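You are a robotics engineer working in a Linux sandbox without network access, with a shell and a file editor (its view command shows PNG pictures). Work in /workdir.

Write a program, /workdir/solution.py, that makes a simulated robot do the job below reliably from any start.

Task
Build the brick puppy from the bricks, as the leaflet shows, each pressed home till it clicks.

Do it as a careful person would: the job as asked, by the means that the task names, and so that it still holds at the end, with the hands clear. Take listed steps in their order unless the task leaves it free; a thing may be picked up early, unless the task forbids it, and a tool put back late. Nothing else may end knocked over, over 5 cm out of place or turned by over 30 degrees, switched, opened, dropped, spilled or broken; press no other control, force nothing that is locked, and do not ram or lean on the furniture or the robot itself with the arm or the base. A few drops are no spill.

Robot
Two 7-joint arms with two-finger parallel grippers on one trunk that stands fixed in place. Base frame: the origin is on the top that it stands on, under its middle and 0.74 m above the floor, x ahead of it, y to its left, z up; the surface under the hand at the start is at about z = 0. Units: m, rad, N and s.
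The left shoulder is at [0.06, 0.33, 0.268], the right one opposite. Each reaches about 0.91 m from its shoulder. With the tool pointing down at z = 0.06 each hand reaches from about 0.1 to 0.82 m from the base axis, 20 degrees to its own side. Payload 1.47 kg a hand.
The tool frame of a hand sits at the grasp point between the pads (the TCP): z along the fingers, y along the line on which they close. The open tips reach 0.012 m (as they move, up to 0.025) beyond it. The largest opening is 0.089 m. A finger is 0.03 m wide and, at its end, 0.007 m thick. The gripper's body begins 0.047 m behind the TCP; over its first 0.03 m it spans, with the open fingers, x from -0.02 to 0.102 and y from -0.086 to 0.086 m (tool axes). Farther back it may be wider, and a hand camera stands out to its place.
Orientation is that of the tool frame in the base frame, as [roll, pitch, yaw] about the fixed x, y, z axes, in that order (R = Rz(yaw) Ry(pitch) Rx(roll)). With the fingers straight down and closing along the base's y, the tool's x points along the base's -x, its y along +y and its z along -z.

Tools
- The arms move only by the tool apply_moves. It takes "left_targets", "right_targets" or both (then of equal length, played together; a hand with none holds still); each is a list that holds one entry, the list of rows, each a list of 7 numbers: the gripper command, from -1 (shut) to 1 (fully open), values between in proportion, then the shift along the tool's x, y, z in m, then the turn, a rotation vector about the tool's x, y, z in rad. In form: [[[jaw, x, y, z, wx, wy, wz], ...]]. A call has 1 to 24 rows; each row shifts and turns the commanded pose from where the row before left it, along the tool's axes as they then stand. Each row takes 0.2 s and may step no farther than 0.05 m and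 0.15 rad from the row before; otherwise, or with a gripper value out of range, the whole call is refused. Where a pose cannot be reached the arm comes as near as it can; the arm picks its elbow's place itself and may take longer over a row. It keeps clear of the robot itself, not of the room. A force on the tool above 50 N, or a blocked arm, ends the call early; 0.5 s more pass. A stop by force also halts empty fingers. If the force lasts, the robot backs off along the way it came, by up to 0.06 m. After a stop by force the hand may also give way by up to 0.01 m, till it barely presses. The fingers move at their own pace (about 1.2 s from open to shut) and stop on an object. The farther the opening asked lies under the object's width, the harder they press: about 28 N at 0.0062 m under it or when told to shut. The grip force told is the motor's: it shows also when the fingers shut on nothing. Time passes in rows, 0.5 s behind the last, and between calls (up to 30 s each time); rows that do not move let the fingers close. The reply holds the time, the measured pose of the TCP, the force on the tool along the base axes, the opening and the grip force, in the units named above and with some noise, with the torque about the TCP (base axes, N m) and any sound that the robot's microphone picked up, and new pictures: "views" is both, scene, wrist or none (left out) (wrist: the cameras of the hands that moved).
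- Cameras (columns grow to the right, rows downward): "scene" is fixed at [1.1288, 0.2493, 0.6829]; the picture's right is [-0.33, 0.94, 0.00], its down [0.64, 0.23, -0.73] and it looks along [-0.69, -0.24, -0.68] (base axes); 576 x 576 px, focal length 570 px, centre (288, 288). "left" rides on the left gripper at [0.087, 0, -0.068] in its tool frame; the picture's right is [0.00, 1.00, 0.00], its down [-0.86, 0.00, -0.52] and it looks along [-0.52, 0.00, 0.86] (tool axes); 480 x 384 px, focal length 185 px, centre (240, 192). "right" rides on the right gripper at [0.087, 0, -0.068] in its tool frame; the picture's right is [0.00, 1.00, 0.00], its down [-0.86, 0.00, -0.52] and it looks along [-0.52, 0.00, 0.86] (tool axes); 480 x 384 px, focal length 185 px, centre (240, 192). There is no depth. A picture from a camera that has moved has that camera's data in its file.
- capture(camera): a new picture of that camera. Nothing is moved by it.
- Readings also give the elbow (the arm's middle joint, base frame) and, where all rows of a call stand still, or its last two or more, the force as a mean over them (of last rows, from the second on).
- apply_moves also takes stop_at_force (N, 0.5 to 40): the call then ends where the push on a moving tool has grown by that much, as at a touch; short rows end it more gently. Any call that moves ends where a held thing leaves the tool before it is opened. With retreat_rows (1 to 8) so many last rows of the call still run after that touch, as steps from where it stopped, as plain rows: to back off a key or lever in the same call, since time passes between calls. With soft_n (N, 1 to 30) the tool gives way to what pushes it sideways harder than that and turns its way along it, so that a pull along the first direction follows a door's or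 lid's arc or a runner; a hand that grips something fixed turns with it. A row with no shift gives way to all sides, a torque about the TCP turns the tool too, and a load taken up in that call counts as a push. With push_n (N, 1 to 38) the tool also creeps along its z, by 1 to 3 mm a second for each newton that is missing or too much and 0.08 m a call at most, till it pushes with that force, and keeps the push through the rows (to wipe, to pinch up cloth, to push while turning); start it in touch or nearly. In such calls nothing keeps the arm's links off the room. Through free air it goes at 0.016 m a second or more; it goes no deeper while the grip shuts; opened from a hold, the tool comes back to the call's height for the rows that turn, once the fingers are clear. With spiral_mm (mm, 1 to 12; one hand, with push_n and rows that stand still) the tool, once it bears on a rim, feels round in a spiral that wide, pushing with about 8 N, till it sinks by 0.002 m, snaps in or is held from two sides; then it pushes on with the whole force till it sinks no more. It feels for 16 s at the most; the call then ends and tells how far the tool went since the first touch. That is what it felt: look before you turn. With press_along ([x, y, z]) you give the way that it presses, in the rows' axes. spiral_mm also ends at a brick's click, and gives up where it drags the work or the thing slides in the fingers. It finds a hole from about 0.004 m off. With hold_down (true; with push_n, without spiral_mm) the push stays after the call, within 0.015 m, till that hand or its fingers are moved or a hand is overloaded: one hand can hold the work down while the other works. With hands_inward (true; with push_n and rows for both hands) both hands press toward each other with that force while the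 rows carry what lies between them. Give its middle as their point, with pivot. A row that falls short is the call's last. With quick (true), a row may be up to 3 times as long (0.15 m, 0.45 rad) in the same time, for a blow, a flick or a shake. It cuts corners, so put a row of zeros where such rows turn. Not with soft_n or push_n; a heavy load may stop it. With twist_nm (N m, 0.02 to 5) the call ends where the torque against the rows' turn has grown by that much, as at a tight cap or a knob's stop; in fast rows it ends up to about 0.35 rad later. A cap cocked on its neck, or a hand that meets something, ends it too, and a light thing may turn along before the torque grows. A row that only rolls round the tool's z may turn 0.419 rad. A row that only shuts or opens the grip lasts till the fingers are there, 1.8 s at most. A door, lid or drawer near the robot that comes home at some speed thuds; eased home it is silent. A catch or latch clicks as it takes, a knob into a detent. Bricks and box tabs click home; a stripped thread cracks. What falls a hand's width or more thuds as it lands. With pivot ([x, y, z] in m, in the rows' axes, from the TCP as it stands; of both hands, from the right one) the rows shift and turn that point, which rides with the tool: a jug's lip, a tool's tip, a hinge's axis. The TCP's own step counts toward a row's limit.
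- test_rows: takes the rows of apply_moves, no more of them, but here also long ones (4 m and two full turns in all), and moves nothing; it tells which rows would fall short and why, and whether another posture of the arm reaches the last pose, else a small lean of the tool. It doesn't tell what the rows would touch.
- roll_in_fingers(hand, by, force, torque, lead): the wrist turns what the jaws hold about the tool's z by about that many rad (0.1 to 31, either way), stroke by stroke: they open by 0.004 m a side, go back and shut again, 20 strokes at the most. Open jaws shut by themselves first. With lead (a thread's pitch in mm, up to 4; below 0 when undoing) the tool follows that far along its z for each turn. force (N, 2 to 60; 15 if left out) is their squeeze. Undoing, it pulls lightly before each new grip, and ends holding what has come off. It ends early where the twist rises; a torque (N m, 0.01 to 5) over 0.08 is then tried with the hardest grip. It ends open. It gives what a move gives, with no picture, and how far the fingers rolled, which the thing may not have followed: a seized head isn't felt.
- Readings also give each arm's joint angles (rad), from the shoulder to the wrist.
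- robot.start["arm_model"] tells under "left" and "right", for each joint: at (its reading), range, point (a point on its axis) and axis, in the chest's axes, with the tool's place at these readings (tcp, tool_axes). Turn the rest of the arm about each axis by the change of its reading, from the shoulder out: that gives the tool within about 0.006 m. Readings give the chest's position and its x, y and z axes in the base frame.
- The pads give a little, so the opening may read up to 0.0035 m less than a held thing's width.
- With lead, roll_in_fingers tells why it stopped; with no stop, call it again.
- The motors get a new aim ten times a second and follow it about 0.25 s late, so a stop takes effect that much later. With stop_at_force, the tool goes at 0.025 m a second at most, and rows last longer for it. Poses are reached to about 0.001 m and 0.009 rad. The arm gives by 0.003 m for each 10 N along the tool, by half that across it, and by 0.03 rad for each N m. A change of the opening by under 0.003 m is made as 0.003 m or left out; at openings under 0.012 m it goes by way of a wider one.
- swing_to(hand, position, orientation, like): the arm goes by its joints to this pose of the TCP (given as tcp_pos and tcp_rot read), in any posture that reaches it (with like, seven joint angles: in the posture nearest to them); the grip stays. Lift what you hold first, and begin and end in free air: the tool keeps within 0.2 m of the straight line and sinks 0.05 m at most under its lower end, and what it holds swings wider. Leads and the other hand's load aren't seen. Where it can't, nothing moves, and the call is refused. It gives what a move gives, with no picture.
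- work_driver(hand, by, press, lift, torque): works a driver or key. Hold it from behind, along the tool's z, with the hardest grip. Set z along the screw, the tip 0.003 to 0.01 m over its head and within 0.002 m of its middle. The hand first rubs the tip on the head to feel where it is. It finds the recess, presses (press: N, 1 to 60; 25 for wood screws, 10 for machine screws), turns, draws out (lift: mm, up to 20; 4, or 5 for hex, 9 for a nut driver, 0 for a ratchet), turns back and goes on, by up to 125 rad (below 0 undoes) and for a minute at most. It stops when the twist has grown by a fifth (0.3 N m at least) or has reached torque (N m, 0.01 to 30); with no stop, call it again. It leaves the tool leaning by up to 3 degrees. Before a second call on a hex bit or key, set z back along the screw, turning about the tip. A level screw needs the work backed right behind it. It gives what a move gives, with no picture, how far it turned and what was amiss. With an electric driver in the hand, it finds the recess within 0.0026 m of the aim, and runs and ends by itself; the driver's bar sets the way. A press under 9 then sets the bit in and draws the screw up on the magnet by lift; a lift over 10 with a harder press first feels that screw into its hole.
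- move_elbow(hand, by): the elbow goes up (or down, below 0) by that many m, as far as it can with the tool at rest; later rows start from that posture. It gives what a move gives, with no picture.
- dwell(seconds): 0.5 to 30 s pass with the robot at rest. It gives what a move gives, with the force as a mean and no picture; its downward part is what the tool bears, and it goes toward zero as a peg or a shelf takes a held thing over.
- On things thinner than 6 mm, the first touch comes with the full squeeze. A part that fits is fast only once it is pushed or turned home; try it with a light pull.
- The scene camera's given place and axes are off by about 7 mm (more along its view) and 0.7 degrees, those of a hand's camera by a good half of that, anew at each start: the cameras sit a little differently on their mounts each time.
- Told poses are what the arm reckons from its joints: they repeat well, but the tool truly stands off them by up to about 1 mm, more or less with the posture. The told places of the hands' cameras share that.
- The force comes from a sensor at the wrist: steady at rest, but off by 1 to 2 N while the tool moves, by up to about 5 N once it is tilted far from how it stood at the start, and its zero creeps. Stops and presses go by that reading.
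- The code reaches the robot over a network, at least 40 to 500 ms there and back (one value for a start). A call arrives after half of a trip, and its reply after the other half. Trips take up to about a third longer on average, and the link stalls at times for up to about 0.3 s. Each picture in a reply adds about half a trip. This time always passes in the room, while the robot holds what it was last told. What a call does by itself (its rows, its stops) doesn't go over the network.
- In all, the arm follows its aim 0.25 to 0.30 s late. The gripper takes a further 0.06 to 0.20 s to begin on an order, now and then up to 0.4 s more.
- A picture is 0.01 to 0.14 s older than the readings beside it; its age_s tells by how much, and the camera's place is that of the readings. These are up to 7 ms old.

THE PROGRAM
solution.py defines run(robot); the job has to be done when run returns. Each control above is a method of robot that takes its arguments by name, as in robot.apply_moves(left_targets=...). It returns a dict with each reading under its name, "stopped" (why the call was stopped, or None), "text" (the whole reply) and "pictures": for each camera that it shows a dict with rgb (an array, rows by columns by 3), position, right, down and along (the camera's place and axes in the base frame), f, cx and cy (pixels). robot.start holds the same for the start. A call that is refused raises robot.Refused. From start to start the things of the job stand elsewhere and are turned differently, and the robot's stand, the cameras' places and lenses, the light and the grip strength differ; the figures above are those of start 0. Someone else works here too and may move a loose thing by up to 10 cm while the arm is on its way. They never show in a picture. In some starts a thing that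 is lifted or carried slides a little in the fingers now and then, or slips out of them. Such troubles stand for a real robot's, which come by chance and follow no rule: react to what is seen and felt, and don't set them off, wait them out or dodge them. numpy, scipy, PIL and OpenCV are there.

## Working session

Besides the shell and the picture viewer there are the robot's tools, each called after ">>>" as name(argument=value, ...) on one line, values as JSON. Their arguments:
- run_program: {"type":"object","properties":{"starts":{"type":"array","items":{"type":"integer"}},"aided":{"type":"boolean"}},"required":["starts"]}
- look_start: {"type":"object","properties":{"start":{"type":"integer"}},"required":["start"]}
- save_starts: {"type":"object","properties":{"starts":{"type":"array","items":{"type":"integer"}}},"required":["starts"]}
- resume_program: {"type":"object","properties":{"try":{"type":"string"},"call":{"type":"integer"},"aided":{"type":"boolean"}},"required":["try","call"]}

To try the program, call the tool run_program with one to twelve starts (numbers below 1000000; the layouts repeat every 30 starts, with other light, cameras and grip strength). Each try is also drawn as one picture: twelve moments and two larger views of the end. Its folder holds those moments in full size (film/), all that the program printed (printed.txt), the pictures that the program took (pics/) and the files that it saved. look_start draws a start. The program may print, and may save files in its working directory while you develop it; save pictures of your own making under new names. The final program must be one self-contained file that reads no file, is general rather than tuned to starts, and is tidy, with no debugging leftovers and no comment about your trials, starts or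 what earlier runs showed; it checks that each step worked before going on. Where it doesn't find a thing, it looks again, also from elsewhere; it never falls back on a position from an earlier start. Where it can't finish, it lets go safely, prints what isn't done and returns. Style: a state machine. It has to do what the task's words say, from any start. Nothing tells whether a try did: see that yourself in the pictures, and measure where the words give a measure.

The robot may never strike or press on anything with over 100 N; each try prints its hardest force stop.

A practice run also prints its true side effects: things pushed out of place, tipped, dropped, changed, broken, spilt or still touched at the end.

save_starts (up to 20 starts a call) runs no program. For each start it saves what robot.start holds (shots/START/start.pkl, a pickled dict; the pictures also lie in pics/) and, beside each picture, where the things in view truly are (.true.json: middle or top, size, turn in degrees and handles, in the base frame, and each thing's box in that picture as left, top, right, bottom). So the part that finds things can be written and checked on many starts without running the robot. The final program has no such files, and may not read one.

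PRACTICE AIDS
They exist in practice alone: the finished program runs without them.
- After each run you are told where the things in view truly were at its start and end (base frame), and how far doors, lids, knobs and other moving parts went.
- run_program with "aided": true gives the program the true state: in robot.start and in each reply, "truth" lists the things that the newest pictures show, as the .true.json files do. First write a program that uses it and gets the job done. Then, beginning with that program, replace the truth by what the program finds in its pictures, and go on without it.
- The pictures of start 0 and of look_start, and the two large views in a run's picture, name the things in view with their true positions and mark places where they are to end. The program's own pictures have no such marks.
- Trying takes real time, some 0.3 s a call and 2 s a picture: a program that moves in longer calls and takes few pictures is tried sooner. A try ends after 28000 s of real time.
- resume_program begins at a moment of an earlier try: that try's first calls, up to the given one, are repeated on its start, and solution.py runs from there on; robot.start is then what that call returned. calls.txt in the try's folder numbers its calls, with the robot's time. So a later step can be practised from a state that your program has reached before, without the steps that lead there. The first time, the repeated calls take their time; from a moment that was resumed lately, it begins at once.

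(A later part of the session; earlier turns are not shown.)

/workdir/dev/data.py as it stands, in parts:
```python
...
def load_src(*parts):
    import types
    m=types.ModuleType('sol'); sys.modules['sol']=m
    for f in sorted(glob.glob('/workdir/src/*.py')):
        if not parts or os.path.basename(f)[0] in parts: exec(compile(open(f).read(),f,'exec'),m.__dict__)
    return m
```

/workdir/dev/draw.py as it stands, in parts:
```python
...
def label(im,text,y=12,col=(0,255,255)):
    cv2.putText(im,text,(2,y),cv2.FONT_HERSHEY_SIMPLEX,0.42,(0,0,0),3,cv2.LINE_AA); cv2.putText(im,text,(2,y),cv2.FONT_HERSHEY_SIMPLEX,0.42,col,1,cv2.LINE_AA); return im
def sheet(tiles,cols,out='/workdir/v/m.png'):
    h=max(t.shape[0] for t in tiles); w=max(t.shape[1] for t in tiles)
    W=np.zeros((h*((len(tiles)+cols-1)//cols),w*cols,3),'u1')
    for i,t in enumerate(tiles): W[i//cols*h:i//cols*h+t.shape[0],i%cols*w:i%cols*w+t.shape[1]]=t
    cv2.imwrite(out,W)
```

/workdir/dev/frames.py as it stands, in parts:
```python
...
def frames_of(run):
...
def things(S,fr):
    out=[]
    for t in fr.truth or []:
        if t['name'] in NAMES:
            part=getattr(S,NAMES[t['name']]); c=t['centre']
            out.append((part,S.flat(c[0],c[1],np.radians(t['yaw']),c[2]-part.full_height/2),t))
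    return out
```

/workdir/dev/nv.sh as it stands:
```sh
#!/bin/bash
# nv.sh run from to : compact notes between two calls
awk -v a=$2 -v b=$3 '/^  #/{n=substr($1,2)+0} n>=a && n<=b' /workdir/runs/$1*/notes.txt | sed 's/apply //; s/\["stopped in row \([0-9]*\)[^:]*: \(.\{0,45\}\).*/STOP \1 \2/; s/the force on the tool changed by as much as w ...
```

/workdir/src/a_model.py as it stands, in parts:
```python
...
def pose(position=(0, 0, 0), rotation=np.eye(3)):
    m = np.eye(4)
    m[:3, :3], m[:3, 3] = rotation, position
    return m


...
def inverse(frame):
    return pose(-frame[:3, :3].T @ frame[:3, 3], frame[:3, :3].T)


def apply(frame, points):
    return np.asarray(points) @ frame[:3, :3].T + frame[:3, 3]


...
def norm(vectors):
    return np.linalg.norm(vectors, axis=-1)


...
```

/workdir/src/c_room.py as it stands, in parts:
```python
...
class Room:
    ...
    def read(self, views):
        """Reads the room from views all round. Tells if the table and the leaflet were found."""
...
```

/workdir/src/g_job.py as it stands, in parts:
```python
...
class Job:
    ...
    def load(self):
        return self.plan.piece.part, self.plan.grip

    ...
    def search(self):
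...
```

>>> run_program(starts=[35,36,37,39,40,41,42,43], aided=true)

```text
start 35: the program ran to its end; ended at 892 s after 533 calls; force stops 0; side effects: none; picture: runs/016_start35/film.png
truly, at the start (base frame, m): green base plate middle [0.291, 0.042, 0.005], turned 89.0 degrees; white two-by-two brick middle [0.364, 0.447, 0.012], turned 74.0 degrees; white two-by-two brick middle [0.243, -0.181, 0.012], turned 34.0 degrees; orange two-by-two brick middle [0.242, -0.252, 0.012], turned 147.0 degrees; brown two-by-three brick middle [0.162, -0.268, 0.012], turned -154.0 degrees; brown two-by-three brick middle [0.32, -0.367, 0.012], turned -168.0 degrees; white two-by-two brick middle [0.178, 0.343, 0.012], turned 132.0 degrees; brown two-by-two brick middle [0.175, 0.011, 0.012], turned -49.0 degrees; brown two-by-two brick middle [0.279, 0.497, 0.012], turned 62.0 degrees; white two-by-two sloped brick middle [0.354, -0.295, 0.012], turned -158.0 degrees; red two-by-two building plate middle [0.392, 0.224, 0.005], turned 137.0 degrees; brown two-by-four brick middle [0.426, 0.147, 0.012], turned 91.0 degrees; black two-by-four brick middle [0.259, 0.353, 0.012], turned -140.0 degrees; beige two-by-two sloped brick middle [0.397, 0.013, 0.012], turned -120.0 degrees; brown two-by-two building tile middle [0.407, 0.341, 0.003], turned 91.0 degrees; leaflet middle [0.618, 0.023, 0.133], turned -105.0 degrees
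truly, at the end (base frame, m): green base plate middle [0.284, 0.044, 0.005], turned 87.0 degrees; white two-by-two brick middle [0.281, -0.004, 0.018], turned -93.0 degrees; white two-by-two brick middle [0.283, 0.028, 0.057], turned 177.0 degrees; orange two-by-two brick middle [0.287, 0.108, 0.018], turned -93.0 degrees; brown two-by-three brick middle [0.284, 0.052, 0.037], turned -93.0 degrees; brown two-by-three brick middle [0.282, 0.004, 0.037], turned -93.0 degrees; white two-by-two brick middle [0.284, 0.06, 0.018], turned -3.0 degrees; brown two-by-two brick middle [0.281, -0.004, 0.057], turned -3.0 degrees; white two-by-two sloped brick middle [0.281, -0.004, 0.076], turned 87.0 degrees; brown two-by-four brick middle [0.284, 0.06, 0.082], turned 87.0 degrees; black two-by-four brick middle [0.283, 0.044, 0.101], turned 177.0 degrees; beige two-by-two sloped brick middle [0.285, 0.075, 0.101], turned 87.0 degrees; brown two-by-two building tile middle [0.283, 0.044, 0.112], turned -3.0 degrees; leaflet middle [0.618, 0.023, 0.133], turned -105.0 degrees
#188 [4] the brown 2x3 brick could not be set down
presses 11111111111111
The puppy is built.
real 1690 s, cpu 124 s

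start 36: the program ran to its end; ended at 635 s after 303 calls; force stops 0; side effects: none; picture: runs/016_start36/film.png
truly, at the start (base frame, m): green base plate middle [0.312, -0.113, 0.005], turned 135.0 degrees; white two-by-two brick middle [0.227, 0.006, 0.012], turned -49.0 degrees; white two-by-two brick middle [0.395, -0.045, 0.012], turned 35.0 degrees; orange two-by-two brick middle [0.352, -0.26, 0.012], turned -126.0 degrees; brown two-by-three brick middle [0.312, 0.044, 0.012], turned -13.0 degrees; brown two-by-three brick middle [0.522, -0.109, 0.012], turned -20.0 degrees; white two-by-two brick middle [0.095, 0.21, 0.012], turned 106.0 degrees; brown two-by-two brick middle [0.514, -0.451, 0.012], turned 15.0 degrees; brown two-by-two brick middle [0.148, 0.095, 0.012], turned 18.0 degrees; white two-by-two sloped brick middle [0.401, -0.361, 0.012], turned -17.0 degrees; red two-by-two building plate middle [0.212, -0.178, 0.005], turned -99.0 degrees; brown two-by-four brick middle [-0.063, 0.156, 0.012], turned 26.0 degrees; black two-by-four brick middle [0.148, -0.051, 0.012], turned -92.0 degrees; beige two-by-two sloped brick middle [0.002, 0.094, 0.012], turned -36.0 degrees; brown two-by-two building tile middle [0.173, 0.028, 0.003], turned -165.0 degrees; leaflet middle [0.532, 0.16, 0.133], turned -53.0 degrees
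truly, at the end (base frame, m): green base plate middle [0.315, -0.115, 0.005], turned 134.0 degrees; white two-by-two brick middle [0.255, -0.019, 0.016], turned -122.0 degrees; orange two-by-two brick middle [0.271, -0.069, 0.018], turned -136.0 degrees; brown two-by-three brick middle [0.343, -0.144, 0.037], turned 134.0 degrees; brown two-by-three brick middle [0.31, -0.11, 0.038], turned 134.0 degrees; white two-by-two brick middle [0.304, -0.104, 0.018], turned 134.0 degrees; brown two-by-two brick middle [0.514, -0.451, 0.012], turned 15.0 degrees; brown two-by-two brick middle [0.148, 0.095, 0.012], turned 18.0 degrees; white two-by-two sloped brick middle [0.401, -0.361, 0.012], turned -17.0 degrees; red two-by-two building plate middle [0.212, -0.178, 0.005], turned -99.0 degrees; brown two-by-four brick middle [-0.063, 0.156, 0.012], turned 26.0 degrees; black two-by-four brick middle [0.148, -0.051, 0.012], turned -92.0 degrees; beige two-by-two sloped brick middle [0.002, 0.094, 0.012], turned -36.0 degrees; brown two-by-two building tile middle [0.173, 0.028, 0.003], turned -165.0 degrees
#58 [1] the white 2x2 brick was not gripped squarely
#70 [1] the white 2x2 brick did not get to its place
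#302 [5] the white 2x2 brick was not found in reach
presses 11111000000000
Not done, as the white 2x2 brick was not found in reach. Still to put on: white 2x2 brick (step 4), brown 2x2 brick (step 5), brown 2x2 brick (step 5), white slope (step 6), red 2x2 plate (step 6), brown 2x4 brick (step 7), black 2x4 brick (step 8), beige slope (step 8), brown tile (step 9).
real 1146 s, cpu 129 s

start 37: the program ran to its end; ended at 1184 s after 634 calls; force stops 0; side effects: none; picture: runs/016_start37/film.png
truly, at the start (base frame, m): green base plate middle [0.425, 0.028, 0.005], turned 6.0 degrees; white two-by-two brick middle [0.669, -0.131, 0.012], turned 164.0 degrees; white two-by-two brick middle [0.212, 0.026, 0.012], turned -1.0 degrees; orange two-by-two brick middle [0.151, -0.018, 0.012], turned 72.0 degrees; brown two-by-three brick middle [0.139, 0.067, 0.012], turned -79.0 degrees; brown two-by-three brick middle [0.194, 0.259, 0.012], turned -84.0 degrees; white two-by-two brick middle [0.553, -0.168, 0.012], turned 61.0 degrees; brown two-by-two brick middle [0.579, 0.042, 0.012], turned 3.0 degrees; brown two-by-two brick middle [0.857, 0.02, 0.012], turned -150.0 degrees; white two-by-two sloped brick middle [0.257, -0.073, 0.012], turned -35.0 degrees; red two-by-two building plate middle [0.567, 0.15, 0.005], turned -128.0 degrees; brown two-by-four brick middle [0.581, 0.256, 0.012], turned 24.0 degrees; black two-by-four brick middle [0.832, 0.102, 0.012], turned -97.0 degrees; beige two-by-two sloped brick middle [0.421, -0.089, 0.012], turned -86.0 degrees; brown two-by-two building tile middle [0.506, 0.16, 0.003], turned 1.0 degrees; leaflet middle [0.403, -0.328, 0.133], turned -177.0 degrees
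truly, at the end (base frame, m): green base plate middle [0.422, 0.025, 0.005], turned 6.0 degrees; white two-by-two brick middle [0.406, 0.024, 0.057], turned 6.0 degrees; white two-by-two brick middle [0.374, 0.02, 0.018], turned -84.0 degrees; orange two-by-two brick middle [0.485, 0.032, 0.018], turned -174.0 degrees; brown two-by-three brick middle [0.382, 0.021, 0.037], turned -174.0 degrees; brown two-by-three brick middle [0.43, 0.026, 0.037], turned -174.0 degrees; white two-by-two brick middle [0.438, 0.027, 0.018], turned 96.0 degrees; brown two-by-two brick middle [0.438, 0.027, 0.057], turned 96.0 degrees; white two-by-two sloped brick middle [0.374, 0.02, 0.076], turned 6.0 degrees; red two-by-two building plate middle [0.438, 0.027, 0.069], turned 96.0 degrees; brown two-by-four brick middle [0.438, 0.027, 0.082], turned 6.0 degrees; black two-by-four brick middle [0.422, 0.026, 0.101], turned 96.0 degrees; beige two-by-two sloped brick middle [0.454, 0.029, 0.101], turned 6.0 degrees; brown two-by-two building tile middle [0.422, 0.026, 0.112], turned 6.0 degrees; leaflet middle [0.403, -0.328, 0.133], turned -177.0 degrees
#43 [0] the white 2x2 brick slid in the fingers, or its place was not seen
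#152 [3] the brown 2x3 brick slid in the fingers, or its place was not seen
#205 [4] the brown 2x3 brick did not get to its place
#299 [6] the brown 2x2 brick slid in the fingers, or its place was not seen
#318 [6] the brown 2x2 brick slid in the fingers, or its place was not seen
presses 11111111111221
The puppy is built.
real 2090 s, cpu 132 s

start 39: the program ran to its end; ended at 1146 s after 659 calls; force stops 0; side effects: none; picture: runs/016_start39/film.png
truly, at the start (base frame, m): green base plate middle [0.562, -0.2, 0.005], turned 51.0 degrees; white two-by-two brick middle [0.199, -0.072, 0.012], turned -111.0 degrees; white two-by-two brick middle [0.338, -0.064, 0.012], turned -101.0 degrees; orange two-by-two brick middle [0.527, -0.381, 0.012], turned 45.0 degrees; brown two-by-three brick middle [0.232, -0.201, 0.012], turned -13.0 degrees; brown two-by-three brick middle [0.43, -0.304, 0.012], turned -36.0 degrees; white two-by-two brick middle [0.42, 0.056, 0.012], turned 163.0 degrees; brown two-by-two brick middle [0.412, -0.202, 0.012], turned 143.0 degrees; brown two-by-two brick middle [0.072, -0.111, 0.012], turned 78.0 degrees; white two-by-two sloped brick middle [0.284, -0.14, 0.012], turned -113.0 degrees; red two-by-two building plate middle [0.177, 0.077, 0.005], turned -123.0 degrees; brown two-by-four brick middle [0.277, 0.034, 0.012], turned -50.0 degrees; black two-by-four brick middle [0.046, 0.077, 0.012], turned 159.0 degrees; beige two-by-two sloped brick middle [0.499, -0.082, 0.012], turned 35.0 degrees; brown two-by-two building tile middle [0.434, -0.141, 0.003], turned -39.0 degrees; leaflet middle [0.628, 0.055, 0.133], turned -45.0 degrees
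truly, at the end (base frame, m): green base plate middle [0.549, -0.204, 0.005], turned 53.0 degrees; white two-by-two brick middle [0.539, -0.217, 0.057], turned -37.0 degrees; white two-by-two brick middle [0.559, -0.191, 0.018], turned 53.0 degrees; orange two-by-two brick middle [0.588, -0.153, 0.018], turned 53.0 degrees; brown two-by-three brick middle [0.554, -0.198, 0.037], turned -127.0 degrees; brown two-by-three brick middle [0.525, -0.236, 0.037], turned 52.0 degrees; white two-by-two brick middle [0.52, -0.242, 0.018], turned -37.0 degrees; brown two-by-two brick middle [0.52, -0.242, 0.057], turned 142.0 degrees; brown two-by-two brick middle [0.559, -0.191, 0.057], turned 143.0 degrees; white two-by-two sloped brick middle [0.52, -0.242, 0.076], turned 53.0 degrees; red two-by-two building plate middle [0.559, -0.192, 0.069], turned -37.0 degrees; brown two-by-four brick middle [0.559, -0.192, 0.082], turned -127.0 degrees; black two-by-four brick middle [0.549, -0.204, 0.101], turned 143.0 degrees; beige two-by-two sloped brick middle [0.568, -0.179, 0.102], turned 53.0 degrees; brown two-by-two building tile middle [0.549, -0.205, 0.114], turned -37.0 degrees; leaflet middle [0.628, 0.055, 0.133], turned -45.0 degrees
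#504 [13] the brown tile did not meet the studs where it should
#528 [13] the brown tile did not meet the studs where it should
#554 [13] the brown tile did not meet the studs where it should
#595 [13] the brown tile did not meet the studs where it should
#619 [13] the brown tile did not meet the studs where it should
presses 11111111211116
The puppy is built.
real 2098 s, cpu 119 s

start 40: the program ran to its end; ended at 783 s after 437 calls; force stops 0; side effects: none; picture: runs/016_start40/film.png
truly, at the start (base frame, m): green base plate middle [0.294, -0.084, 0.005], turned 138.0 degrees; white two-by-two brick middle [0.027, -0.223, 0.012], turned -150.0 degrees; white two-by-two brick middle [0.338, -0.455, 0.012], turned 176.0 degrees; orange two-by-two brick middle [0.392, -0.261, 0.012], turned -129.0 degrees; brown two-by-three brick middle [0.498, -0.496, 0.012], turned -179.0 degrees; brown two-by-three brick middle [0.36, -0.342, 0.012], turned -179.0 degrees; white two-by-two brick middle [0.372, 0.001, 0.012], turned -36.0 degrees; brown two-by-two brick middle [0.447, -0.02, 0.012], turned 166.0 degrees; brown two-by-two brick middle [0.111, 0.2, 0.012], turned 18.0 degrees; white two-by-two sloped brick middle [0.564, -0.13, 0.012], turned 17.0 degrees; red two-by-two building plate middle [-0.091, 0.114, 0.005], turned -165.0 degrees; brown two-by-four brick middle [0.09, -0.179, 0.012], turned 149.0 degrees; black two-by-four brick middle [0.181, -0.147, 0.012], turned 61.0 degrees; brown two-by-two building tile middle [0.009, 0.095, 0.003], turned -128.0 degrees; leaflet middle [0.629, 0.046, 0.133], turned -50.0 degrees
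truly, at the end (base frame, m): green base plate middle [0.294, -0.084, 0.005], turned 137.0 degrees; white two-by-two brick middle [0.306, -0.095, 0.057], turned 47.0 degrees; orange two-by-two brick middle [0.247, -0.041, 0.018], turned -133.0 degrees; brown two-by-three brick middle [0.324, -0.111, 0.037], turned -43.0 degrees; white two-by-two brick middle [0.33, -0.116, 0.018], turned 137.0 degrees; brown two-by-two brick middle [0.33, -0.116, 0.057], turned 137.0 degrees; brown two-by-two brick middle [0.282, -0.073, 0.057], turned -133.0 degrees; white two-by-two sloped brick middle [0.33, -0.116, 0.076], turned 137.0 degrees; red two-by-two building plate middle [-0.271, 0.049, 0.005], turned 90.0 degrees; black two-by-four brick middle [0.181, -0.147, 0.012], turned 61.0 degrees; beige two-by-two sloped brick middle [0.127, -0.046, 0.012], turned 154.0 degrees; brown two-by-two building tile middle [0.009, 0.095, 0.003], turned -128.0 degrees
#343 [9] there was no way to the red 2x2 plate
#345 [9] there was no way to the red 2x2 plate
#359 [9] the red 2x2 plate did not get to its place
#375 [9] the red 2x2 plate did not get to its place
#382 [9] there was no way to the red 2x2 plate
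#384 [9] there was no way to the red 2x2 plate
#386 [9] there was no way to the red 2x2 plate
#390 [9] there was no way to the red 2x2 plate
#401 [9] the red 2x2 plate could not be set down
#408 [9] there was no way to the red 2x2 plate
#410 [9] there was no way to the red 2x2 plate
#412 [9] there was no way to the red 2x2 plate
#414 [9] there was no way to the red 2x2 plate
#430 [9] there was no way to the red 2x2 plate
#432 [9] there was no way to the red 2x2 plate
#434 [9] there was no way to the red 2x2 plate
#436 [9] there was no way to the red 2x2 plate
presses 11111111100000
Not done, as there was no way to the red 2x2 plate. Still to put on: red 2x2 plate (step 6), brown 2x4 brick (step 7), black 2x4 brick (step 8), beige slope (step 8), brown tile (step 9).
real 1416 s, cpu 201 s

start 41: the program ran to its end; ended at 1169 s after 598 calls; force stops 0; side effects: none; picture: runs/016_start41/film.png
truly, at the start (base frame, m): green base plate middle [0.22, -0.107, 0.005], turned -175.0 degrees; white two-by-two brick middle [0.689, 0.245, 0.012], turned 47.0 degrees; white two-by-two brick middle [0.049, -0.152, 0.012], turned 131.0 degrees; orange two-by-two brick middle [0.381, 0.039, 0.012], turned -30.0 degrees; brown two-by-three brick middle [0.404, 0.126, 0.012], turned 112.0 degrees; brown two-by-three brick middle [0.161, 0.031, 0.012], turned -175.0 degrees; white two-by-two brick middle [0.583, 0.049, 0.012], turned 0.0 degrees; brown two-by-two brick middle [0.386, 0.192, 0.012], turned 34.0 degrees; brown two-by-two brick middle [0.55, 0.268, 0.012], turned 31.0 degrees; white two-by-two sloped brick middle [0.201, 0.095, 0.012], turned 21.0 degrees; red two-by-two building plate middle [0.458, -0.003, 0.005], turned -19.0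 degrees; brown two-by-four brick middle [0.637, -0.069, 0.012], turned 161.0 degrees; black two-by-four brick middle [0.784, -0.004, 0.012], turned -100.0 degrees; beige two-by-two sloped brick middle [0.649, 0.071, 0.012], turned 98.0 degrees; brown two-by-two building tile middle [0.385, -0.039, 0.003], turned -120.0 degrees; leaflet middle [0.437, -0.326, 0.133], turned -176.0 degrees
truly, at the end (base frame, m): green base plate middle [0.219, -0.101, 0.005], turned -175.0 degrees; white two-by-two brick middle [0.235, -0.1, 0.018], turned -175.0 degrees; white two-by-two brick middle [0.203, -0.103, 0.057], turned 95.0 degrees; orange two-by-two brick middle [0.283, -0.095, 0.018], turned -85.0 degrees; brown two-by-three brick middle [0.179, -0.105, 0.037], turned -175.0 degrees; brown two-by-three brick middle [0.227, -0.1, 0.037], turned 5.0 degrees; white two-by-two brick middle [0.171, -0.105, 0.018], turned -175.0 degrees; brown two-by-two brick middle [0.235, -0.1, 0.057], turned -175.0 degrees; brown two-by-two brick middle [0.171, -0.105, 0.057], turned 5.0 degrees; white two-by-two sloped brick middle [0.171, -0.105, 0.076], turned 5.0 degrees; brown two-by-four brick middle [0.235, -0.1, 0.082], turned 5.0 degrees; black two-by-four brick middle [0.219, -0.102, 0.101], turned 95.0 degrees; beige two-by-two sloped brick middle [0.251, -0.099, 0.102], turned 5.0 degrees; brown two-by-two building tile middle [0.219, -0.102, 0.112], turned -175.0 degrees; leaflet middle [0.437, -0.326, 0.133], turned -176.0 degrees
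#39 [0] the white 2x2 brick slid in the fingers, or its place was not seen
#210 [5] the white 2x2 brick slid in the fingers, or its place was not seen
#227 [5] the white 2x2 brick slid in the fingers, or its place was not seen
#287 [6] the brown 2x2 brick slid in the fingers, or its place was not seen
presses 11111211111111
The puppy is built.
real 2041 s, cpu 118 s

start 42: the program ran to its end; ended at 569 s after 245 calls; force stops 0; side effects: none; picture: runs/016_start42/film.png
truly, at the start (base frame, m): green base plate middle [0.328, -0.075, 0.005], turned 93.0 degrees; white two-by-two brick middle [0.376, 0.229, 0.012], turned 127.0 degrees; white two-by-two brick middle [0.211, -0.514, 0.012], turned -100.0 degrees; orange two-by-two brick middle [0.16, -0.21, 0.012], turned -117.0 degrees; brown two-by-three brick middle [0.19, -0.108, 0.012], turned 133.0 degrees; brown two-by-three brick middle [0.423, -0.351, 0.012], turned 148.0 degrees; white two-by-two brick middle [0.425, 0.056, 0.012], turned 2.0 degrees; brown two-by-two brick middle [0.433, -0.235, 0.012], turned 90.0 degrees; brown two-by-two brick middle [0.295, 0.083, 0.012], turned 98.0 degrees; white two-by-two sloped brick middle [0.363, -0.561, 0.012], turned -15.0 degrees; red two-by-two building plate middle [0.311, -0.319, 0.005], turned 85.0 degrees; brown two-by-four brick middle [0.452, 0.152, 0.012], turned -16.0 degrees; black two-by-four brick middle [0.181, 0.228, 0.012], turned 81.0 degrees; brown two-by-two building tile middle [0.205, 0.145, 0.003], turned 115.0 degrees; leaflet middle [0.624, -0.215, 0.133], turned -87.0 degrees
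truly, at the end (base frame, m): green base plate middle [0.313, -0.144, 0.005], turned 93.0 degrees; white two-by-two brick middle [0.316, -0.192, 0.018], turned -87.0 degrees; white two-by-two brick middle [0.211, -0.514, 0.012], turned -100.0 degrees; orange two-by-two brick middle [0.313, -0.296, 0.016], turned 157.0 degrees; brown two-by-three brick middle [0.423, -0.351, 0.012], turned 148.0 degrees; white two-by-two brick middle [0.312, -0.128, 0.018], turned -87.0 degrees; brown two-by-two brick middle [0.433, -0.235, 0.012], turned 90.0 degrees; brown two-by-two brick middle [0.295, 0.083, 0.012], turned 98.0 degrees; white two-by-two sloped brick middle [0.363, -0.561, 0.012], turned -15.0 degrees; red two-by-two building plate middle [0.315, -0.328, 0.005], turned 79.0 degrees; brown two-by-four brick middle [0.452, 0.152, 0.012], turned -16.0 degrees; black two-by-four brick middle [0.181, 0.228, 0.012], turned 81.0 degrees; brown two-by-two building tile middle [0.205, 0.145, 0.003], turned 115.0 degrees
#27 [0] the base plate was not seen clearly
#76 [1] the white 2x2 brick slid in the fingers, or its place was not seen
#136 [2] the orange 2x2 brick could not be set down
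#243 [2] the orange 2x2 brick was not found in reach
presses 11000000000000
Not done, as the orange 2x2 brick was not found in reach. Still to put on: orange 2x2 brick (step 2), brown 2x3 brick (step 3), brown 2x3 brick (step 3), white 2x2 brick (step 4), brown 2x2 brick (step 5), brown 2x2 brick (step 5), white slope (step 6), red 2x2 plate (step 6), brown 2x4 brick (step 7), black 2x4 brick (step 8), beige slope (step 8), brown tile (step 9).
real 945 s, cpu 131 s

start 43: the program ran to its end; ended at 1063 s after 624 calls; force stops 0; side effects: none; picture: runs/016_start43/film.png
truly, at the start (base frame, m): green base plate middle [0.544, -0.13, 0.005], turned -131.0 degrees; white two-by-two brick middle [0.864, -0.005, 0.012], turned 153.0 degrees; white two-by-two brick middle [0.14, 0.128, 0.012], turned 75.0 degrees; orange two-by-two brick middle [0.452, 0.121, 0.012], turned 53.0 degrees; brown two-by-three brick middle [0.401, 0.043, 0.012], turned 169.0 degrees; brown two-by-three brick middle [0.282, -0.142, 0.012], turned 88.0 degrees; white two-by-two brick middle [0.746, 0.175, 0.012], turned -111.0 degrees; brown two-by-two brick middle [0.375, -0.056, 0.012], turned 141.0 degrees; brown two-by-two brick middle [0.582, 0.093, 0.012], turned -1.0 degrees; white two-by-two sloped brick middle [0.216, -0.046, 0.012], turned 93.0 degrees; red two-by-two building plate middle [0.758, -0.153, 0.005], turned 151.0 degrees; brown two-by-four brick middle [0.708, -0.041, 0.012], turned 5.0 degrees; black two-by-four brick middle [0.835, 0.119, 0.012], turned 73.0 degrees; beige two-by-two sloped brick middle [0.703, 0.068, 0.012], turned -67.0 degrees; brown two-by-two building tile middle [0.795, -0.077, 0.003], turned 54.0 degrees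; leaflet middle [0.456, -0.349, 0.133], turned 179.0 degrees
truly, at the end (base frame, m): green base plate middle [0.535, -0.129, 0.005], turned -133.0 degrees; white two-by-two brick middle [0.546, -0.117, 0.018], turned 47.0 degrees; white two-by-two brick middle [0.524, -0.141, 0.057], turned -43.0 degrees; orange two-by-two brick middle [0.578, -0.082, 0.018], turned 47.0 degrees; brown two-by-three brick middle [0.54, -0.123, 0.037], turned 47.0 degrees; brown two-by-three brick middle [0.507, -0.158, 0.037], turned -133.0 degrees; white two-by-two brick middle [0.502, -0.164, 0.018], turned 47.0 degrees; brown two-by-two brick middle [0.502, -0.164, 0.057], turned 137.0 degrees; brown two-by-two brick middle [0.546, -0.117, 0.057], turned 47.0 degrees; white two-by-two sloped brick middle [0.502, -0.164, 0.076], turned 47.0 degrees; red two-by-two building plate middle [0.546, -0.117, 0.069], turned 47.0 degrees; brown two-by-four brick middle [0.546, -0.117, 0.082], turned -133.0 degrees; black two-by-four brick middle [0.535, -0.129, 0.101], turned -43.0 degrees; beige two-by-two sloped brick middle [0.556, -0.106, 0.102], turned 47.0 degrees; brown two-by-two building tile middle [0.535, -0.129, 0.112], turned -43.0 degrees; leaflet middle [0.456, -0.349, 0.133], turned 179.0 degrees
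#41 [0] the white 2x2 brick slid in the fingers, or its place was not seen
#85 [1] the white 2x2 brick could not be set down
#338 [7] the brown 2x2 brick did not get to its place
presses 11111111111111
The puppy is built.
real 2023 s, cpu 147 s
```

```bash
cd /workdir && dev/nv.sh 016_start39 487 504 | grep -v "SAW find"; echo ...; dev/nv.sh 016_start39 632 660 | grep -v "SAW find"
```

```text
  #487 R 861.7 t6 [.4334 -.1422 .0299] F [0.0 -0.1 0.5] w .0456 
  #488 R 864.5 t3 [.4332 -.1422 .0234] F [0.4 0.2 0.8] w .0456 STOP 10 touch
  #489 R 865.5  [.4337 -.1423 .0274] F [0.5 -0.2 0.9] w .0456 
  #490 R 867.4  [.434 -.1422 .0278] F [0.6 -0.1 1.2] w .0316 
  #491 R 868.5  [.434 -.1422 .0278] F [0.7 -0.1 1.2] w .0316 
SAW gripped [-0.1  0.3 27.9]
  #492 R 870.1  [.4336 -.1421 .0771] F [0.6 -0.1 0.5] w .0316 
STATE CARRY 13 brown tile 
  #493 swing R 871.7  [0.45 -.1177 .1709] F [0.1 0.2 0.7] w .0316 
  #494 swing R 873.0  [.5575 -.202 .181] F [0.5 0.1 -0.2] w .0316 
  #495 R 874.0  [.5578 -.2024 .1817] F [0.7 0.1 0.4] w .0316 
SAW held [-0.1  -0.24  0.  ]
STATE ALIGN 13 brown tile 
  #496 R 875.5  [.5573 -.2024 .169] F [0.6 -0.1 0.7] w .0316 
  #497 R 877.5 t5 [.5585 -.2022 .1449] F [0.5 0.0 0.6] w .0316 
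  #498 R 878.6  [.5572 -.2024 .1463] F [0.5 0.0 0.6] w .0316 
  #499 R 879.7  [.5584 -.2023 .146] F [0.3 0.0 0.4] w .0316 
  #500 R 880.8  [.5583 -.2024 .1448] F [0.3 -0.1 0.1] w .0316 
  #501 R 881.8  [.5584 -.2024 .145] F [0.4 0.0 0.3] w .0316 
SAW held [-0.05 -0.    0.  ]
  #502 R 883.3  [.5572 -.2026 .1459] F [0.7 -0.1 0.6] w .0316 
  #503 R 884.3  [.5573 -.2025 .1459] F [0.7 -0.2 0.3] w .0316 
SAW held [-0.04 -0.09  0.  ]
STATE PRESS 13 brown tile 
GOAL 13 0 [ .5576 -.2026  .1367] yaw .9061
  #504 R 887.0 t3 [.5573 -.2027 .1429] F [0.6 -0.1 0.5] w .0316 STOP 7 touch
SETBACK the brown tile did not meet the studs where it should
STATE RECOVER 13 brown tile 
...
  #632 R 1103.6 t3 [.4496 -.1286 .0233] F [0.2 0.0 1.3] w .0456 STOP 11 touch
  #633 R 1104.7  [.4495 -.1299 .0268] F [0.5 0.5 0.9] w .0456 
  #634 R 1106.6  [.4497 -.1297 .0269] F [0.4 0.4 1.0] w .0316 
  #635 R 1107.6  [.4496 -.1297 .0269] F [0.6 0.5 1.0] w .0316 
SAW gripped [ 0.4 -0.1 27.2]
  #636 R 1109.3  [.449 -0.13 .0775] F [0.7 -0.3 0.4] w .0316 
STATE CARRY 13 brown tile 
  #637 swing R 1110.8  [.4615 -.1086 .1729] F [0.7 -0.2 0.7] w .0316 
  #638 swing R 1112.8  [.5486 -.2034 .1805] F [0.5 0.2 0.5] w .0316 
  #639 R 1114.7  [.5499 -.2045 .1814] F [0.7 0.2 0.6] w .0316 
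SAW held [-0.63  0.09 -0.  ]
STATE ALIGN 13 brown tile 
  #640 R 1116.2  [.5498 -.2044 .168] F [0.8 0.2 0.9] w .0316 
  #641 R 1118.0 t5 [0.55 -.2038 .1441] F [0.2 -0.1 0.7] w .0316 
  #642 R 1119.0  [.5502 -.2037 .1446] F [0.2 0.1 0.8] w .0316 
SAW held [-0.19  0.15  0.  ]
  #643 R 1120.7  [.5494 -.2049 .1446] F [0.8 0.1 0.9] w .0316 
  #644 R 1121.8  [.5496 -.2047 .1449] F [0.8 0.0 0.8] w .0316 
SAW held [-0.25  0.19  0.  ]
STATE PRESS 13 brown tile 
GOAL 13 0 [ .5499 -.2045  .1362] yaw .9124
  #645 R 1124.4 t3 [0.55 -.2045 .1424] F [0.9 0.1 1.5] w .0316 STOP 6 touch
  #646 R 1125.8  [.5499 -.2046 .1423] F [-0.1 -0.5 5.5] w .0316 
  #647 R 1127.3  [.5499 -.205 .1416] F [-0.3 -0.5 8.1] w .0316 
  #648 R 1128.8  [.5496 -.2048 .1404] F [0.1 -0.3 11.6] w .0316 
  #649 R 1130.2  [.5488 -.205 .138] F [1.0 -0.3 11.0] w .0316 
  #650 R 1131.7  [.5485 -.2052 .1378] F [2.5 0.8 14.1] w .0316 
  #651 R 1133.1  [.5485 -.2053 .1376] F [0.5 0.0 19.3] w .0316 ['heard: click']
  #652 R 1135.4  [.5482 -.2053 .1375] F [1.2 0.1 1.1] w .0316 
STATE CHECK 13 brown tile 
  #653 R 1136.5  [.5481 -.2053 .1375] F [1.0 0.2 0.9] w .0316 
SAW held [-0.3   0.13 -0.  ]
BIAS 13 R [0.79 0.07 1.71] [ 2. -2.  3.]
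  #654 R 1138.6  [.5482 -.2053 .1375] F [0.7 0.3 0.7] w .0459 
  #655 R 1140.1  [.548 -.2056 .1917] F [0.4 -0.2 0.7] w .0459 
  #656 R 1141.1  [.5483 -.2054 .1927] F [0.4 0.0 0.5] w .0459 
SAW confirm False
  #657 swing R 1143.4  [.5485 -.2446 .1727] F [0.6 0.2 0.6] w .0459 
  #658 R 1144.5  [.5486 -.2444 .1727] F [0.7 0.5 0.5] w .0459 
SAW confirm True
STATE CHOOSE 14  
STATE FINISH 14  
  #659 R 1146.2  [.5482 -.2443 .2332] F [0.5 -0.1 0.8] w .0459 
```

```bash
cd /workdir && cat > dev/seats.py <<'E'
"""Touch heights, sinks and bias of the presses in recorded runs."""
import sys,re,glob,numpy as np
np.set_printoptions(precision=2,suppress=True,linewidth=170)
rows=[];bias=[]
for d in sorted(sum([glob.glob('/workdir/runs/'+a+'*') for a in sys.argv[1:]],[])):
    L=open(d+'/notes.txt').read().split('\n'); out=[]
    for i,l in enumerate(L):
        if l.startswith('BIAS'):
            v=[float(x) for x in re.findall(r'-?\d+\.\d*',l)]; bias.append([int(l.split()[1])]+v)
        if l.startswith('GOAL'):
            n=int(l.split()[1]); gz=float(re.search(r'\[(.*?)\]',l).group(1).split()[2]); zs=[];touch=None
            for m in L[i+1:]:
                if m.startswith('STATE'): nxt=m.split()[1]; break
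                if m.startswith('  #') and 'REF' not in m:
                    z=float(re.search(r'\[(.*?)\]',m).group(1).split(',')[2])
                    if touch is None and "force': 3" in m: touch=z
                    elif touch is not None: zs.append(z)
            if touch is None: continue
            out.append('%d:%.1f/%.1f%s'%(n,(touch-gz)*1e3,(min(zs+[touch])-gz)*1e3,{'CHECK':'','PRESS_TOP':'T','ALIGN':'x','RECOVER':'R'}.get(nxt,'?')))
    print(d[-11:],' '.join(out))
if bias:
    b=np.array(bias)
    for n in range(14):
        k=b[b[:,0]==n,1:]
        if len(k): print(n,len(k),k.mean(0),k.std(0))
E
python dev/seats.py 016
```

```text
016_start35 0:3.2/0.5 1:3.2/0.1 2:3.9/0.6 3:3.6/0.3 4:4.2/0.5 5:3.1/0.1 6:3.4/0.1 7:3.5/0.3 8:3.0/-0.1 9:3.4/0.2 10:3.5/0.1 11:3.4/-0.1 12:3.3/0.2 13:3.5/2.0T
016_start36 0:3.4/0.1 1:3.2/0.5 2:3.6/0.2 3:3.5/0.3 4:3.4/-0.2
016_start37 0:3.8/0.5 1:3.1/-0.1 2:3.6/0.0 3:3.3/-0.1 4:3.4/-0.1 5:3.5/0.3 6:2.8/-0.4 7:3.1/0.0 8:3.6/0.1 9:3.6/0.2 10:3.6/-0.3 11:4.2/3.6x 11:3.1/-0.3 12:4.1/3.0x 12:2.9/-0.5 13:3.5/1.7T
016_start39 0:3.5/0.5 1:2.8/0.1 2:3.3/-0.1 3:3.6/0.4 4:3.8/-0.3 5:3.2/-0.3 6:2.6/-0.3 7:3.2/0.0 8:3.7/3.5x 8:3.1/-0.4 9:3.1/-0.5 10:3.6/0.3 11:3.8/3.4 12:4.1/0.3 13:6.2/6.2R 13:7.0/7.0R 13:6.6/6.6R 13:6.3/6.3R 13:6.5/6.5R 13:6.2/1.3
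016_start40 0:3.9/0.8 1:3.4/0.3 2:3.2/0.1 3:3.5/0.3 4:3.3/0.3 5:3.5/0.1 6:2.6/-0.2 7:3.4/0.4 8:4.9/0.6
016_start41 0:3.5/0.4 1:3.2/0.0 2:3.4/0.1 3:3.6/0.3 4:3.4/0.4 5:4.5/3.6x 5:3.2/-0.5 6:3.2/-0.2 7:3.6/0.5 8:4.2/2.0T 9:3.3/-0.3 10:2.9/-0.4 11:3.2/0.1T 12:3.6/0.0 13:3.9/1.6T
016_start42 0:3.5/0.2 1:3.4/0.0
016_start43 0:3.3/0.2 1:3.1/0.0 2:3.2/0.0 3:3.5/-0.5 4:3.4/0.0 5:3.2/-0.3 6:3.5/0.3 7:3.6/0.3 8:3.5/0.2 9:3.1/-0.3 10:3.8/0.3 11:3.6/0.4 12:3.6/0.5 13:3.4/1.7T
0 8 [ 0.02  0.03  0.34  0.38 -0.38 -0.38] [0.18 0.13 0.15 2.12 1.11 2.6 ]
1 8 [ 0.17 -0.06  0.13 -0.88 -1.62 -0.5 ] [0.17 0.04 0.19 1.05 1.11 1.12]
2 7 [ 0.1  -0.13  0.24 -0.43 -0.86  4.  ] [0.27 0.14 0.13 2.44 1.55 4.78]
3 7 [ 0.16  0.01  0.16  1.14 -0.29 -1.29] [0.14 0.32 0.16 1.12 1.98 4.23]
4 7 [ 0.27 -0.1   0.09 -1.14 -0.43  1.29] [0.25 0.09 0.23 1.46 2.77 2.96]
5 6 [ 0.29 -0.12  0.    0.33  0.83  0.67] [0.17 0.17 0.14 2.21 2.85 3.25]
6 6 [ 0.23  0.11  0.03  1.33  0.   -0.5 ] [0.14 0.32 0.2  1.49 1.   3.55]
7 6 [ 0.18 -0.03  0.25  0.    0.67  1.33] [0.22 0.13 0.28 0.58 2.81 3.54]
8 5 [ 0.21 -0.14  0.11  0.4  -0.2  -0.8 ] [0.15 0.19 0.21 1.2  1.17 3.37]
9 5 [ 0.26  0.11 -0.11 -2.8   0.6   4.  ] [0.19 0.14 0.32 1.33 2.33 1.26]
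10 5 [ 0.56  0.19  0.14 -0.2   0.2   1.6 ] [0.42 0.17 0.25 2.14 1.94 2.42]
11 4 [ 0.17 -0.15  0.92 -0.75  1.25 -0.5 ] [0.37 0.13 1.66 2.17 0.83 1.5 ]
12 5 [ 0.03  0.13  0.21 -0.8   1.4   0.6 ] [0.33 0.21 0.43 1.47 2.42 3.44]
13 1 [ 0.79  0.07  1.71  2.   -2.    3.  ] [0. 0. 0. 0. 0. 0.]
```

```bash
cd /workdir && for r in runs/016*; do echo $r $(grep -c "click" $r/notes.txt) $(awk '/^STATE/{s=$2;n=$3} /heard/{printf "%s:%s%s ", n, (s=="PRESS"?"":s), ($0~/click.*click/?"x2":($0~/thud/?"thud":""))}' $r/notes.txt); done; n=$(grep -n "^GOAL 11" runs/016_start39/notes.txt | cut -d: -f1); sed -n "$n,$((n+14))p" runs/016_start39/notes.txt | cut -c1-150;  n=$(grep -n "^GOAL 10" runs/016_start39/notes.txt | cut -d: -f1); sed -n "$n,$((n+10))p" runs/016_start39/notes.txt | cut -c1-150
```

```text
runs/016_start35 14 0: 1: 2: 3: 4: 5: 6: 7: 8: 9: 10: 11: 12: 13:PRESS_TOP
runs/016_start36 5 0: 1: 2: 3: 4:
runs/016_start37 14 0: 1: 2: 3: 4: 5: 6: 7: 8: 9: 10: 11: 12: 13:PRESS_TOP
runs/016_start39 14 0: 1: 2: 3: 4: 5: 6: 7: 8: 9: 10: 11: 11: 12: 13:
runs/016_start40 9 0: 1: 2: 3: 4: 5: 6: 7: 8:
runs/016_start41 14 0: 1: 2: 3: 4: 5: 6: 7: 8:PRESS_TOP 9: 10: 11:PRESS_TOP 12: 13:PRESS_TOP
runs/016_start42 2 0: 1:
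runs/016_start43 14 0: 1: 2: 3: 4: 5: 6: 7: 8: 9: 10: 11: 12: 13:PRESS_TOP
GOAL 11 0 [ 0.558  -0.203   0.1225] yaw -0.6756
  #435 apply right 779.4  [0.559, -0.2034, 0.1314] F [0.6, 0.1, 0.4] w 0.0316 
  #436 apply right 780.4  [0.5575, -0.2025, 0.1316] F [0.4, 0.2, 0.5] w 0.0316 
  #437 apply right 781.5  [0.5577, -0.2035, 0.1314] F [0.4, -0.1, 0.2] w 0.0316 
  #438 apply right 782.5  [0.5588, -0.2032, 0.1316] F [0.4, -0.1, 0.2] w 0.0316 
  #439 apply right 783.6  [0.5578, -0.2022, 0.1313] F [0.5, -0.3, 0.2] w 0.0316 
  #440 apply right 785.8 {'stop_at_force': 3} [0.5581, -0.2023, 0.1263] F [0.7, -0.3, 0.4] w 0.0316 ["stopped in row 7 (right hand): the force on the 
  #441 apply right 787.2  [0.5582, -0.2022, 0.1263] F [0.4, -0.5, 5.2] w 0.0316 
  #442 apply right 788.6  [0.5582, -0.2024, 0.1262] F [-0.1, -1.0, 9.8] w 0.0316 ['heard: pop']
  #443 apply right 790.1  [0.5579, -0.2026, 0.126] F [-0.2, 0.2, 12.6] w 0.0316 
  #444 apply right 791.7  [0.5578, -0.2026, 0.126] F [-0.7, -0.1, 17.0] w 0.0316 
  #445 apply right 793.0  [0.5576, -0.2027, 0.1259] F [0.5, 0.0, 17.7] w 0.0316 
  #446 apply right 794.0  [0.5576, -0.2026, 0.1259] F [-0.3, -1.3, 19.8] w 0.0316 
  #447 apply right 796.6  [0.5576, -0.2025, 0.126] F [0.2, -0.1, 1.0] w 0.0316 ['heard: click']
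STATE CHECK 11 black 2x4 brick cpu 96 
GOAL 10 0 [ 0.5685 -0.1897  0.1036] yaw -2.2403
  #370 apply right 653.5 {'stop_at_force': 3} [0.5689, -0.1894, 0.1072] F [0.5, -0.2, 0.5] w 0.0316 ["stopped in row 9 (right hand): the force on the 
  #371 apply right 655.0  [0.5685, -0.1895, 0.1071] F [0.1, -0.3, 4.6] w 0.0316 
  #372 apply right 656.5  [0.5685, -0.1895, 0.1068] F [-0.8, -0.8, 8.7] w 0.0316 
  #373 apply right 657.9  [0.5686, -0.1896, 0.1066] F [-0.8, 0.5, 11.0] w 0.0316 
  #374 apply right 659.3  [0.5683, -0.1899, 0.1043] F [1.3, 0.3, 12.4] w 0.0316 
  #375 apply right 660.7  [0.5683, -0.1899, 0.1043] F [0.8, 0.0, 16.8] w 0.0316 
  #376 apply right 661.8  [0.5683, -0.1899, 0.1042] F [-0.4, -0.1, 18.6] w 0.0316 
  #377 apply right 664.1  [0.5682, -0.1905, 0.1039] F [1.1, 0.3, 0.5] w 0.0316 ['heard: click']
STATE CHECK 10 brown 2x4 brick cpu 82 
  #378 apply right 665.1  [0.5681, -0.1904, 0.1039] F [0.9, -0.3, 0.5] w 0.0316 
```

```bash
cd /workdir && grep -h "heard" runs/01[56]*/notes.txt | sed 's/.*heard/heard/' | sort | uniq -c; cat > dev/slips.py <<'E'
"""The true pose of the held part in the tool frame over each carry, where it changed."""
import sys; sys.path.insert(0,'/workdir/dev')
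from data import *
S=load_src('a','b')
for d in sorted(sum([glob.glob('/workdir/runs/'+a+'*') for a in sys.argv[1:]],[])):
    log=pickle.load(open(d+'/log.pkl','rb')); call=0; st=None; first=None; t0=0; lifts=0
    for name,kw,r in log:
        if name=='note':
            if kw.startswith('STATE'):
                st=kw.split()[1]; n=int(kw.split()[2])
                if st=='GRASP': first=None; lifts+=1
            if kw.startswith('SAW held None'): print(d[-7:],'   #%d'%call,'rejected')
            continue
        if name!='start': call+=1
        if not isinstance(r,dict) or 'left_tcp_pos' not in r or name=='start': continue
        h=kw.get('hand') or ('left' if 'left_targets' in kw else 'right')
        T=S.pose(r[h+'_tcp_pos'],S.Rotation.from_euler('xyz',r[h+'_tcp_rot']).as_matrix())
        if st=='GRASP': t0=r['time']; p0=T[:3,3]
        if r['stopped'] and 'force' not in r['stopped'] and st not in('PRESS_TOP',): print(d[-7:],'#%d'%call,st,n,name[:5],'after %.1fs %.2fm'%(r['time']-t0,S.norm(T[:3,3]-p0)),T[:3,3].round(3),r[h+'_grip_width'],r['stopped'][-60:])
        if r['pictures'] and r.get('truth') and st in('GRASP','CARRY','ALIGN','PRESS'):
            t=min(r['truth'],key=lambda t:S.norm(np.array(t['centre'])-S.apply(T,(0,0,.02)))); c=S.apply(S.inverse(T),t['centre'])*1e3
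            if first is None: first=c
            elif abs(c-first).max()>1.6: print(d[-7:],'#%d'%call,st,n,'SLID',(c-first).round(1),'tilt',t['tilt'],'after %.1fs'%(r['time']-t0)); first=c
    print(d[-7:],'lifts',lifts)
E
python dev/slips.py 016
```

```text
    141 heard: click']
      1 heard: pop', 'stops so far: 12, the hardest at 75 N', 'stopped (left hand): the force on the tool passed its limit at 50 N (the readings are from after the stop); the commanded pose is now the measured one']
      1 heard: pop']
start35 lifts 17
start36 #70 CARRY 1 swing after 2.0s 0.09m [ 0.26  -0.027  0.094] 0.0 ng left the tool; the commanded pose is now the measured one
start36 lifts 8
start37 #39 CARRY 0 SLID [0.3 2.  0.2] tilt 0 after 4.2s
start37 #43 ALIGN 0 SLID [-0.1 -0.4  4.5] tilt 0 after 10.1s
start37    #43 rejected
start37 #60 CARRY 0 SLID [0.4 1.7 0.5] tilt 0 after 4.2s
start37 #152 CARRY 3 SLID [0.6 0.1 4. ] tilt 0 after 3.5s
start37    #152 rejected
start37 #205 CARRY 4 swing after 2.4s 0.04m [0.328 0.145 0.107] 0.0 ng left the tool; the commanded pose is now the measured one
start37 #299 CARRY 6 SLID [-0.4  0.5  4. ] tilt 1 after 5.0s
start37    #299 rejected
start37 #318 CARRY 6 SLID [1.2 0.6 4.7] tilt 1 after 5.0s
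start37    #318 rejected
start37 #430 CARRY 9 SLID [-0.4 -2.  -0.4] tilt 0 after 4.7s
start37 lifts 22
start39 lifts 20
start40 lifts 15
start41 #39 CARRY 0 SLID [ 0.3 -0.9  4.6] tilt 0 after 8.2s
start41    #39 rejected
start41 #210 CARRY 5 SLID [ 0.2 -0.6  4.7] tilt 1 after 3.8s
start41    #210 rejected
start41 #227 CARRY 5 SLID [ 0.3 -0.2  3.4] tilt 1 after 3.7s
start41    #227 rejected
start41 #287 CARRY 6 SLID [-1.   0.3  4.9] tilt 0 after 7.4s
start41    #287 rejected
start41 lifts 20
start42 #76 CARRY 1 SLID [0.  0.3 3.5] tilt 0 after 3.4s
start42    #76 rejected
start42 #136 SET_DOWN 2 swing after 3.3s 0.22m [ 0.324 -0.356  0.087] 0.0 ng left the tool; the commanded pose is now the measured one
start42 lifts 4
start43 #41 CARRY 0 SLID [0.6 0.9 3.6] tilt 1 after 5.5s
start43    #41 rejected
start43 #337 GRASP 7 apply after 0.0s 0.00m [0.581 0.092 0.083] 0.0 ng left the tool; the commanded pose is now the measured one
start43 lifts 20
```

```bash
cd /workdir && cat > dev/pics.py <<'E'
"""pics.py run from to [step] : the wrist pictures between two calls, with the truth of tilted things."""
import sys; sys.path.insert(0,'/workdir/dev')
from frames import *; from draw import *
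tiles=[]
for spec in sys.argv[1:]:
    run,a,b=spec.split(':')
    for f in frames_of(run):
        if int(a)<=f.call<=int(b):
            tiles.append(label(f.pic['rgb'][...,::-1].copy(),'%s #%d %s %s'%(run[-7:],f.call,f.state,f.cam)))
            for t in f.truth or []:
                if t.get('tilt',0)>5 and 'leaflet' not in t['name']: print(run[-7:],f.call,t['name'],t['centre'],t['yaw'],t['tilt'])
sheet(tiles[:12],3 if len(tiles)>4 else 2)
E
python dev/pics.py 016_start36:70:78 016_start42:136:146 016_start37:205:212 | uniq -f2; dev/nv.sh 016_start36 68 80 | cut -c1-200;  dev/nv.sh 016_start42 134 146 | cut -c1-200
```

```text
start36 73 white two-by-two brick [0.254, -0.019, 0.017] -123.0 22
start42 139 orange two-by-two brick [0.313, -0.296, 0.016] 157.0 19
  #68 L 165.4  [.2201 .0572 .0333] F [-0.2 -0.5 0.2] w .0316 
SAW gripped [-0.7 -0.  33.1]
  #69 L 167.1  [0.22 .0566 .083] F [0.1 -0.9 -0.2] w .0316 
STATE CARRY 1 white 2x2 brick 
  #70 swing L 169.1  [0.26 -.0268 .094] F [-0.7 -0.2 0.1] w 0.0 ['stopped (left hand): the held thing left the tool; the commanded pose is now the measured one']
SETBACK the white 2x2 brick did not get to its place
STATE RECOVER 1 white 2x2 brick 
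  #71 L 170.3  [.2601 -.0266 .1197] F [-0.2 -0.2 0.0] w 0.0 
  #72 L 172.4  [.2602 -.0264 .1192] F [0.3 -0.3 0.5] w .0456 
  #73 L 173.4  [.2602 -.0264 .1192] F [0.2 -0.4 0.5] w .0456 
SAW find_plate (array([ .3118 -.1136  .0002]) np.float64(2.3457))
SAW scan [('red 2x2 plate' .212 -.178 0.0) ('brown 2x3 brick' .313 .044 0.0) ('beige slope' .003 .096 0.0) ('white slope' .246 -.015 0.0)]
STATE CHOOSE 1 white 2x2 brick 
STATE APPROACH 1 white 2x2 brick 
  #74 swing L 178.3  [.1641 .0859 .121] F [-0.3 -0.5 -0.1] w .0456 
  #75 swing L 179.7  [.098 .2095 .1069] F [-0.2 -0.5 -0.1] w .0456 
  #76 L 180.8  [.0982 .2092 .1069] F [-0.2 -0.2 0.1] w .0456 
SAW find_plate None
SAW scan [('brown 2x4 brick' -.063 .157 0.0)]
STATE CHOOSE 1 white 2x2 brick 
STATE APPROACH 1 white 2x2 brick 
  #77 L 185.5  [.0981 .2092 .1068] F [-0.2 -0.4 0.1] w .0504 
  #78 swing L 186.8  [.0978 .2077 .1067] F [0.3 -0.1 0.0] w .0504 
  #79 L 187.8  [.0978 .2079 .1067] F [0.3 -0.1 0.0] w .0504 
SAW find_plate None
SAW scan [('white 2x2 brick' .096 0.21 0.0)]
STATE GRASP 1 white 2x2 brick RELAY lean -0.60
  #80 L 192.1  [.0952 .2073 .0723] F [0.1 -1.0 0.0] w .0504 
  #134 R 290.6  [.1617 -.2066 .0872] F [0.7 -0.4 -0.3] w .0317 
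STATE SET_DOWN 2 orange 2x2 brick 
  #135 swing R 292.3  [.2711 -.2563 .0918] F [-0.3 -0.7 0.0] w .0317 
  #136 swing R 293.9  [.3244 -.3555 .0873] F [0.1 -1.2 0.0] w 0.0 ['stopped (right hand): the held thing L the tool; the commanded pose is now the measured one']
SETBACK the orange 2x2 brick could not be set down
STATE RECOVER 2 orange 2x2 brick 
  #137 R 295.1  [.3233 -.3518 .1201] F [-0.4 -1.0 0.0] w 0.0 
  #138 R 297.1  [.3234 -.3518 .1198] F [-0.4 -1.0 -0.1] w .0454 
  #139 R 298.1  [.3234 -.3518 .1198] F [-0.4 -0.9 -0.3] w .0454 
SAW find_plate (array([ .3149 -.1424 -.0001]) np.float64(1.6237))
SAW scan [('white 2x2 brick' 0.21 -.513 0.0)]
STATE CHOOSE 2 orange 2x2 brick 
STATE SEARCH 2 orange 2x2 brick 
  #140 swing R 304.3  [.3529 -.3272 .1603] F [-0.3 -0.3 0.2] w .0454 
  #141 R 305.3  [.3527 -.3271 0.16] F [-0.3 -0.3 0.3] w .0454 
SAW find_plate (array([ .3146 -.1417  .0002]) np.float64(1.624))
SAW scan [('brown 2x3 brick' .423 -.351 0.0) ('brown 2x2 brick' .434 -.235 0.0) ('brown 2x3 brick' .191 -.104 0.0) ('orange 2x2 brick' .313 -.295 3.1)]
STATE CHOOSE 2 orange 2x2 brick 
STATE APPROACH 2 orange 2x2 brick 
  #142 swing R 312.2  [.3168 -.2971 .1116] F [-0.7 -1.5 -0.3] w .0454 
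  #143 R 313.3  [.3167 -.2971 .1116] F [-0.5 -1.4 -0.2] w .0454 
SAW find_plate (array([ .3146 -.1429 -0.    ]) np.float64(1.6236))
SAW scan []
STATE CHOOSE 2 orange 2x2 brick 
STATE SEARCH 2 orange 2x2 brick 
  #144 swing R 318.4  [.3415 -.3239 .1604] F [-0.3 -0.5 0.4] w .0454 
  #145 R 319.4  [.3417 -.3239 .1605] F [-0.3 -0.6 0.3] w .0454 
SAW find_plate (array([ .3145 -.1422  .0001]) np.float64(1.6217))
SAW scan [('brown 2x2 brick' .433 -.235 0.0) ('brown 2x4 brick' .315 -.307 0.0)]
STATE CHOOSE 2 orange 2x2 brick 
STATE SEARCH 2 orange 2x2 brick 
  #146 swing L 324.0  [.3804 .1819 .3452] F [-0.1 -0.3 0.0] w .0454 
```

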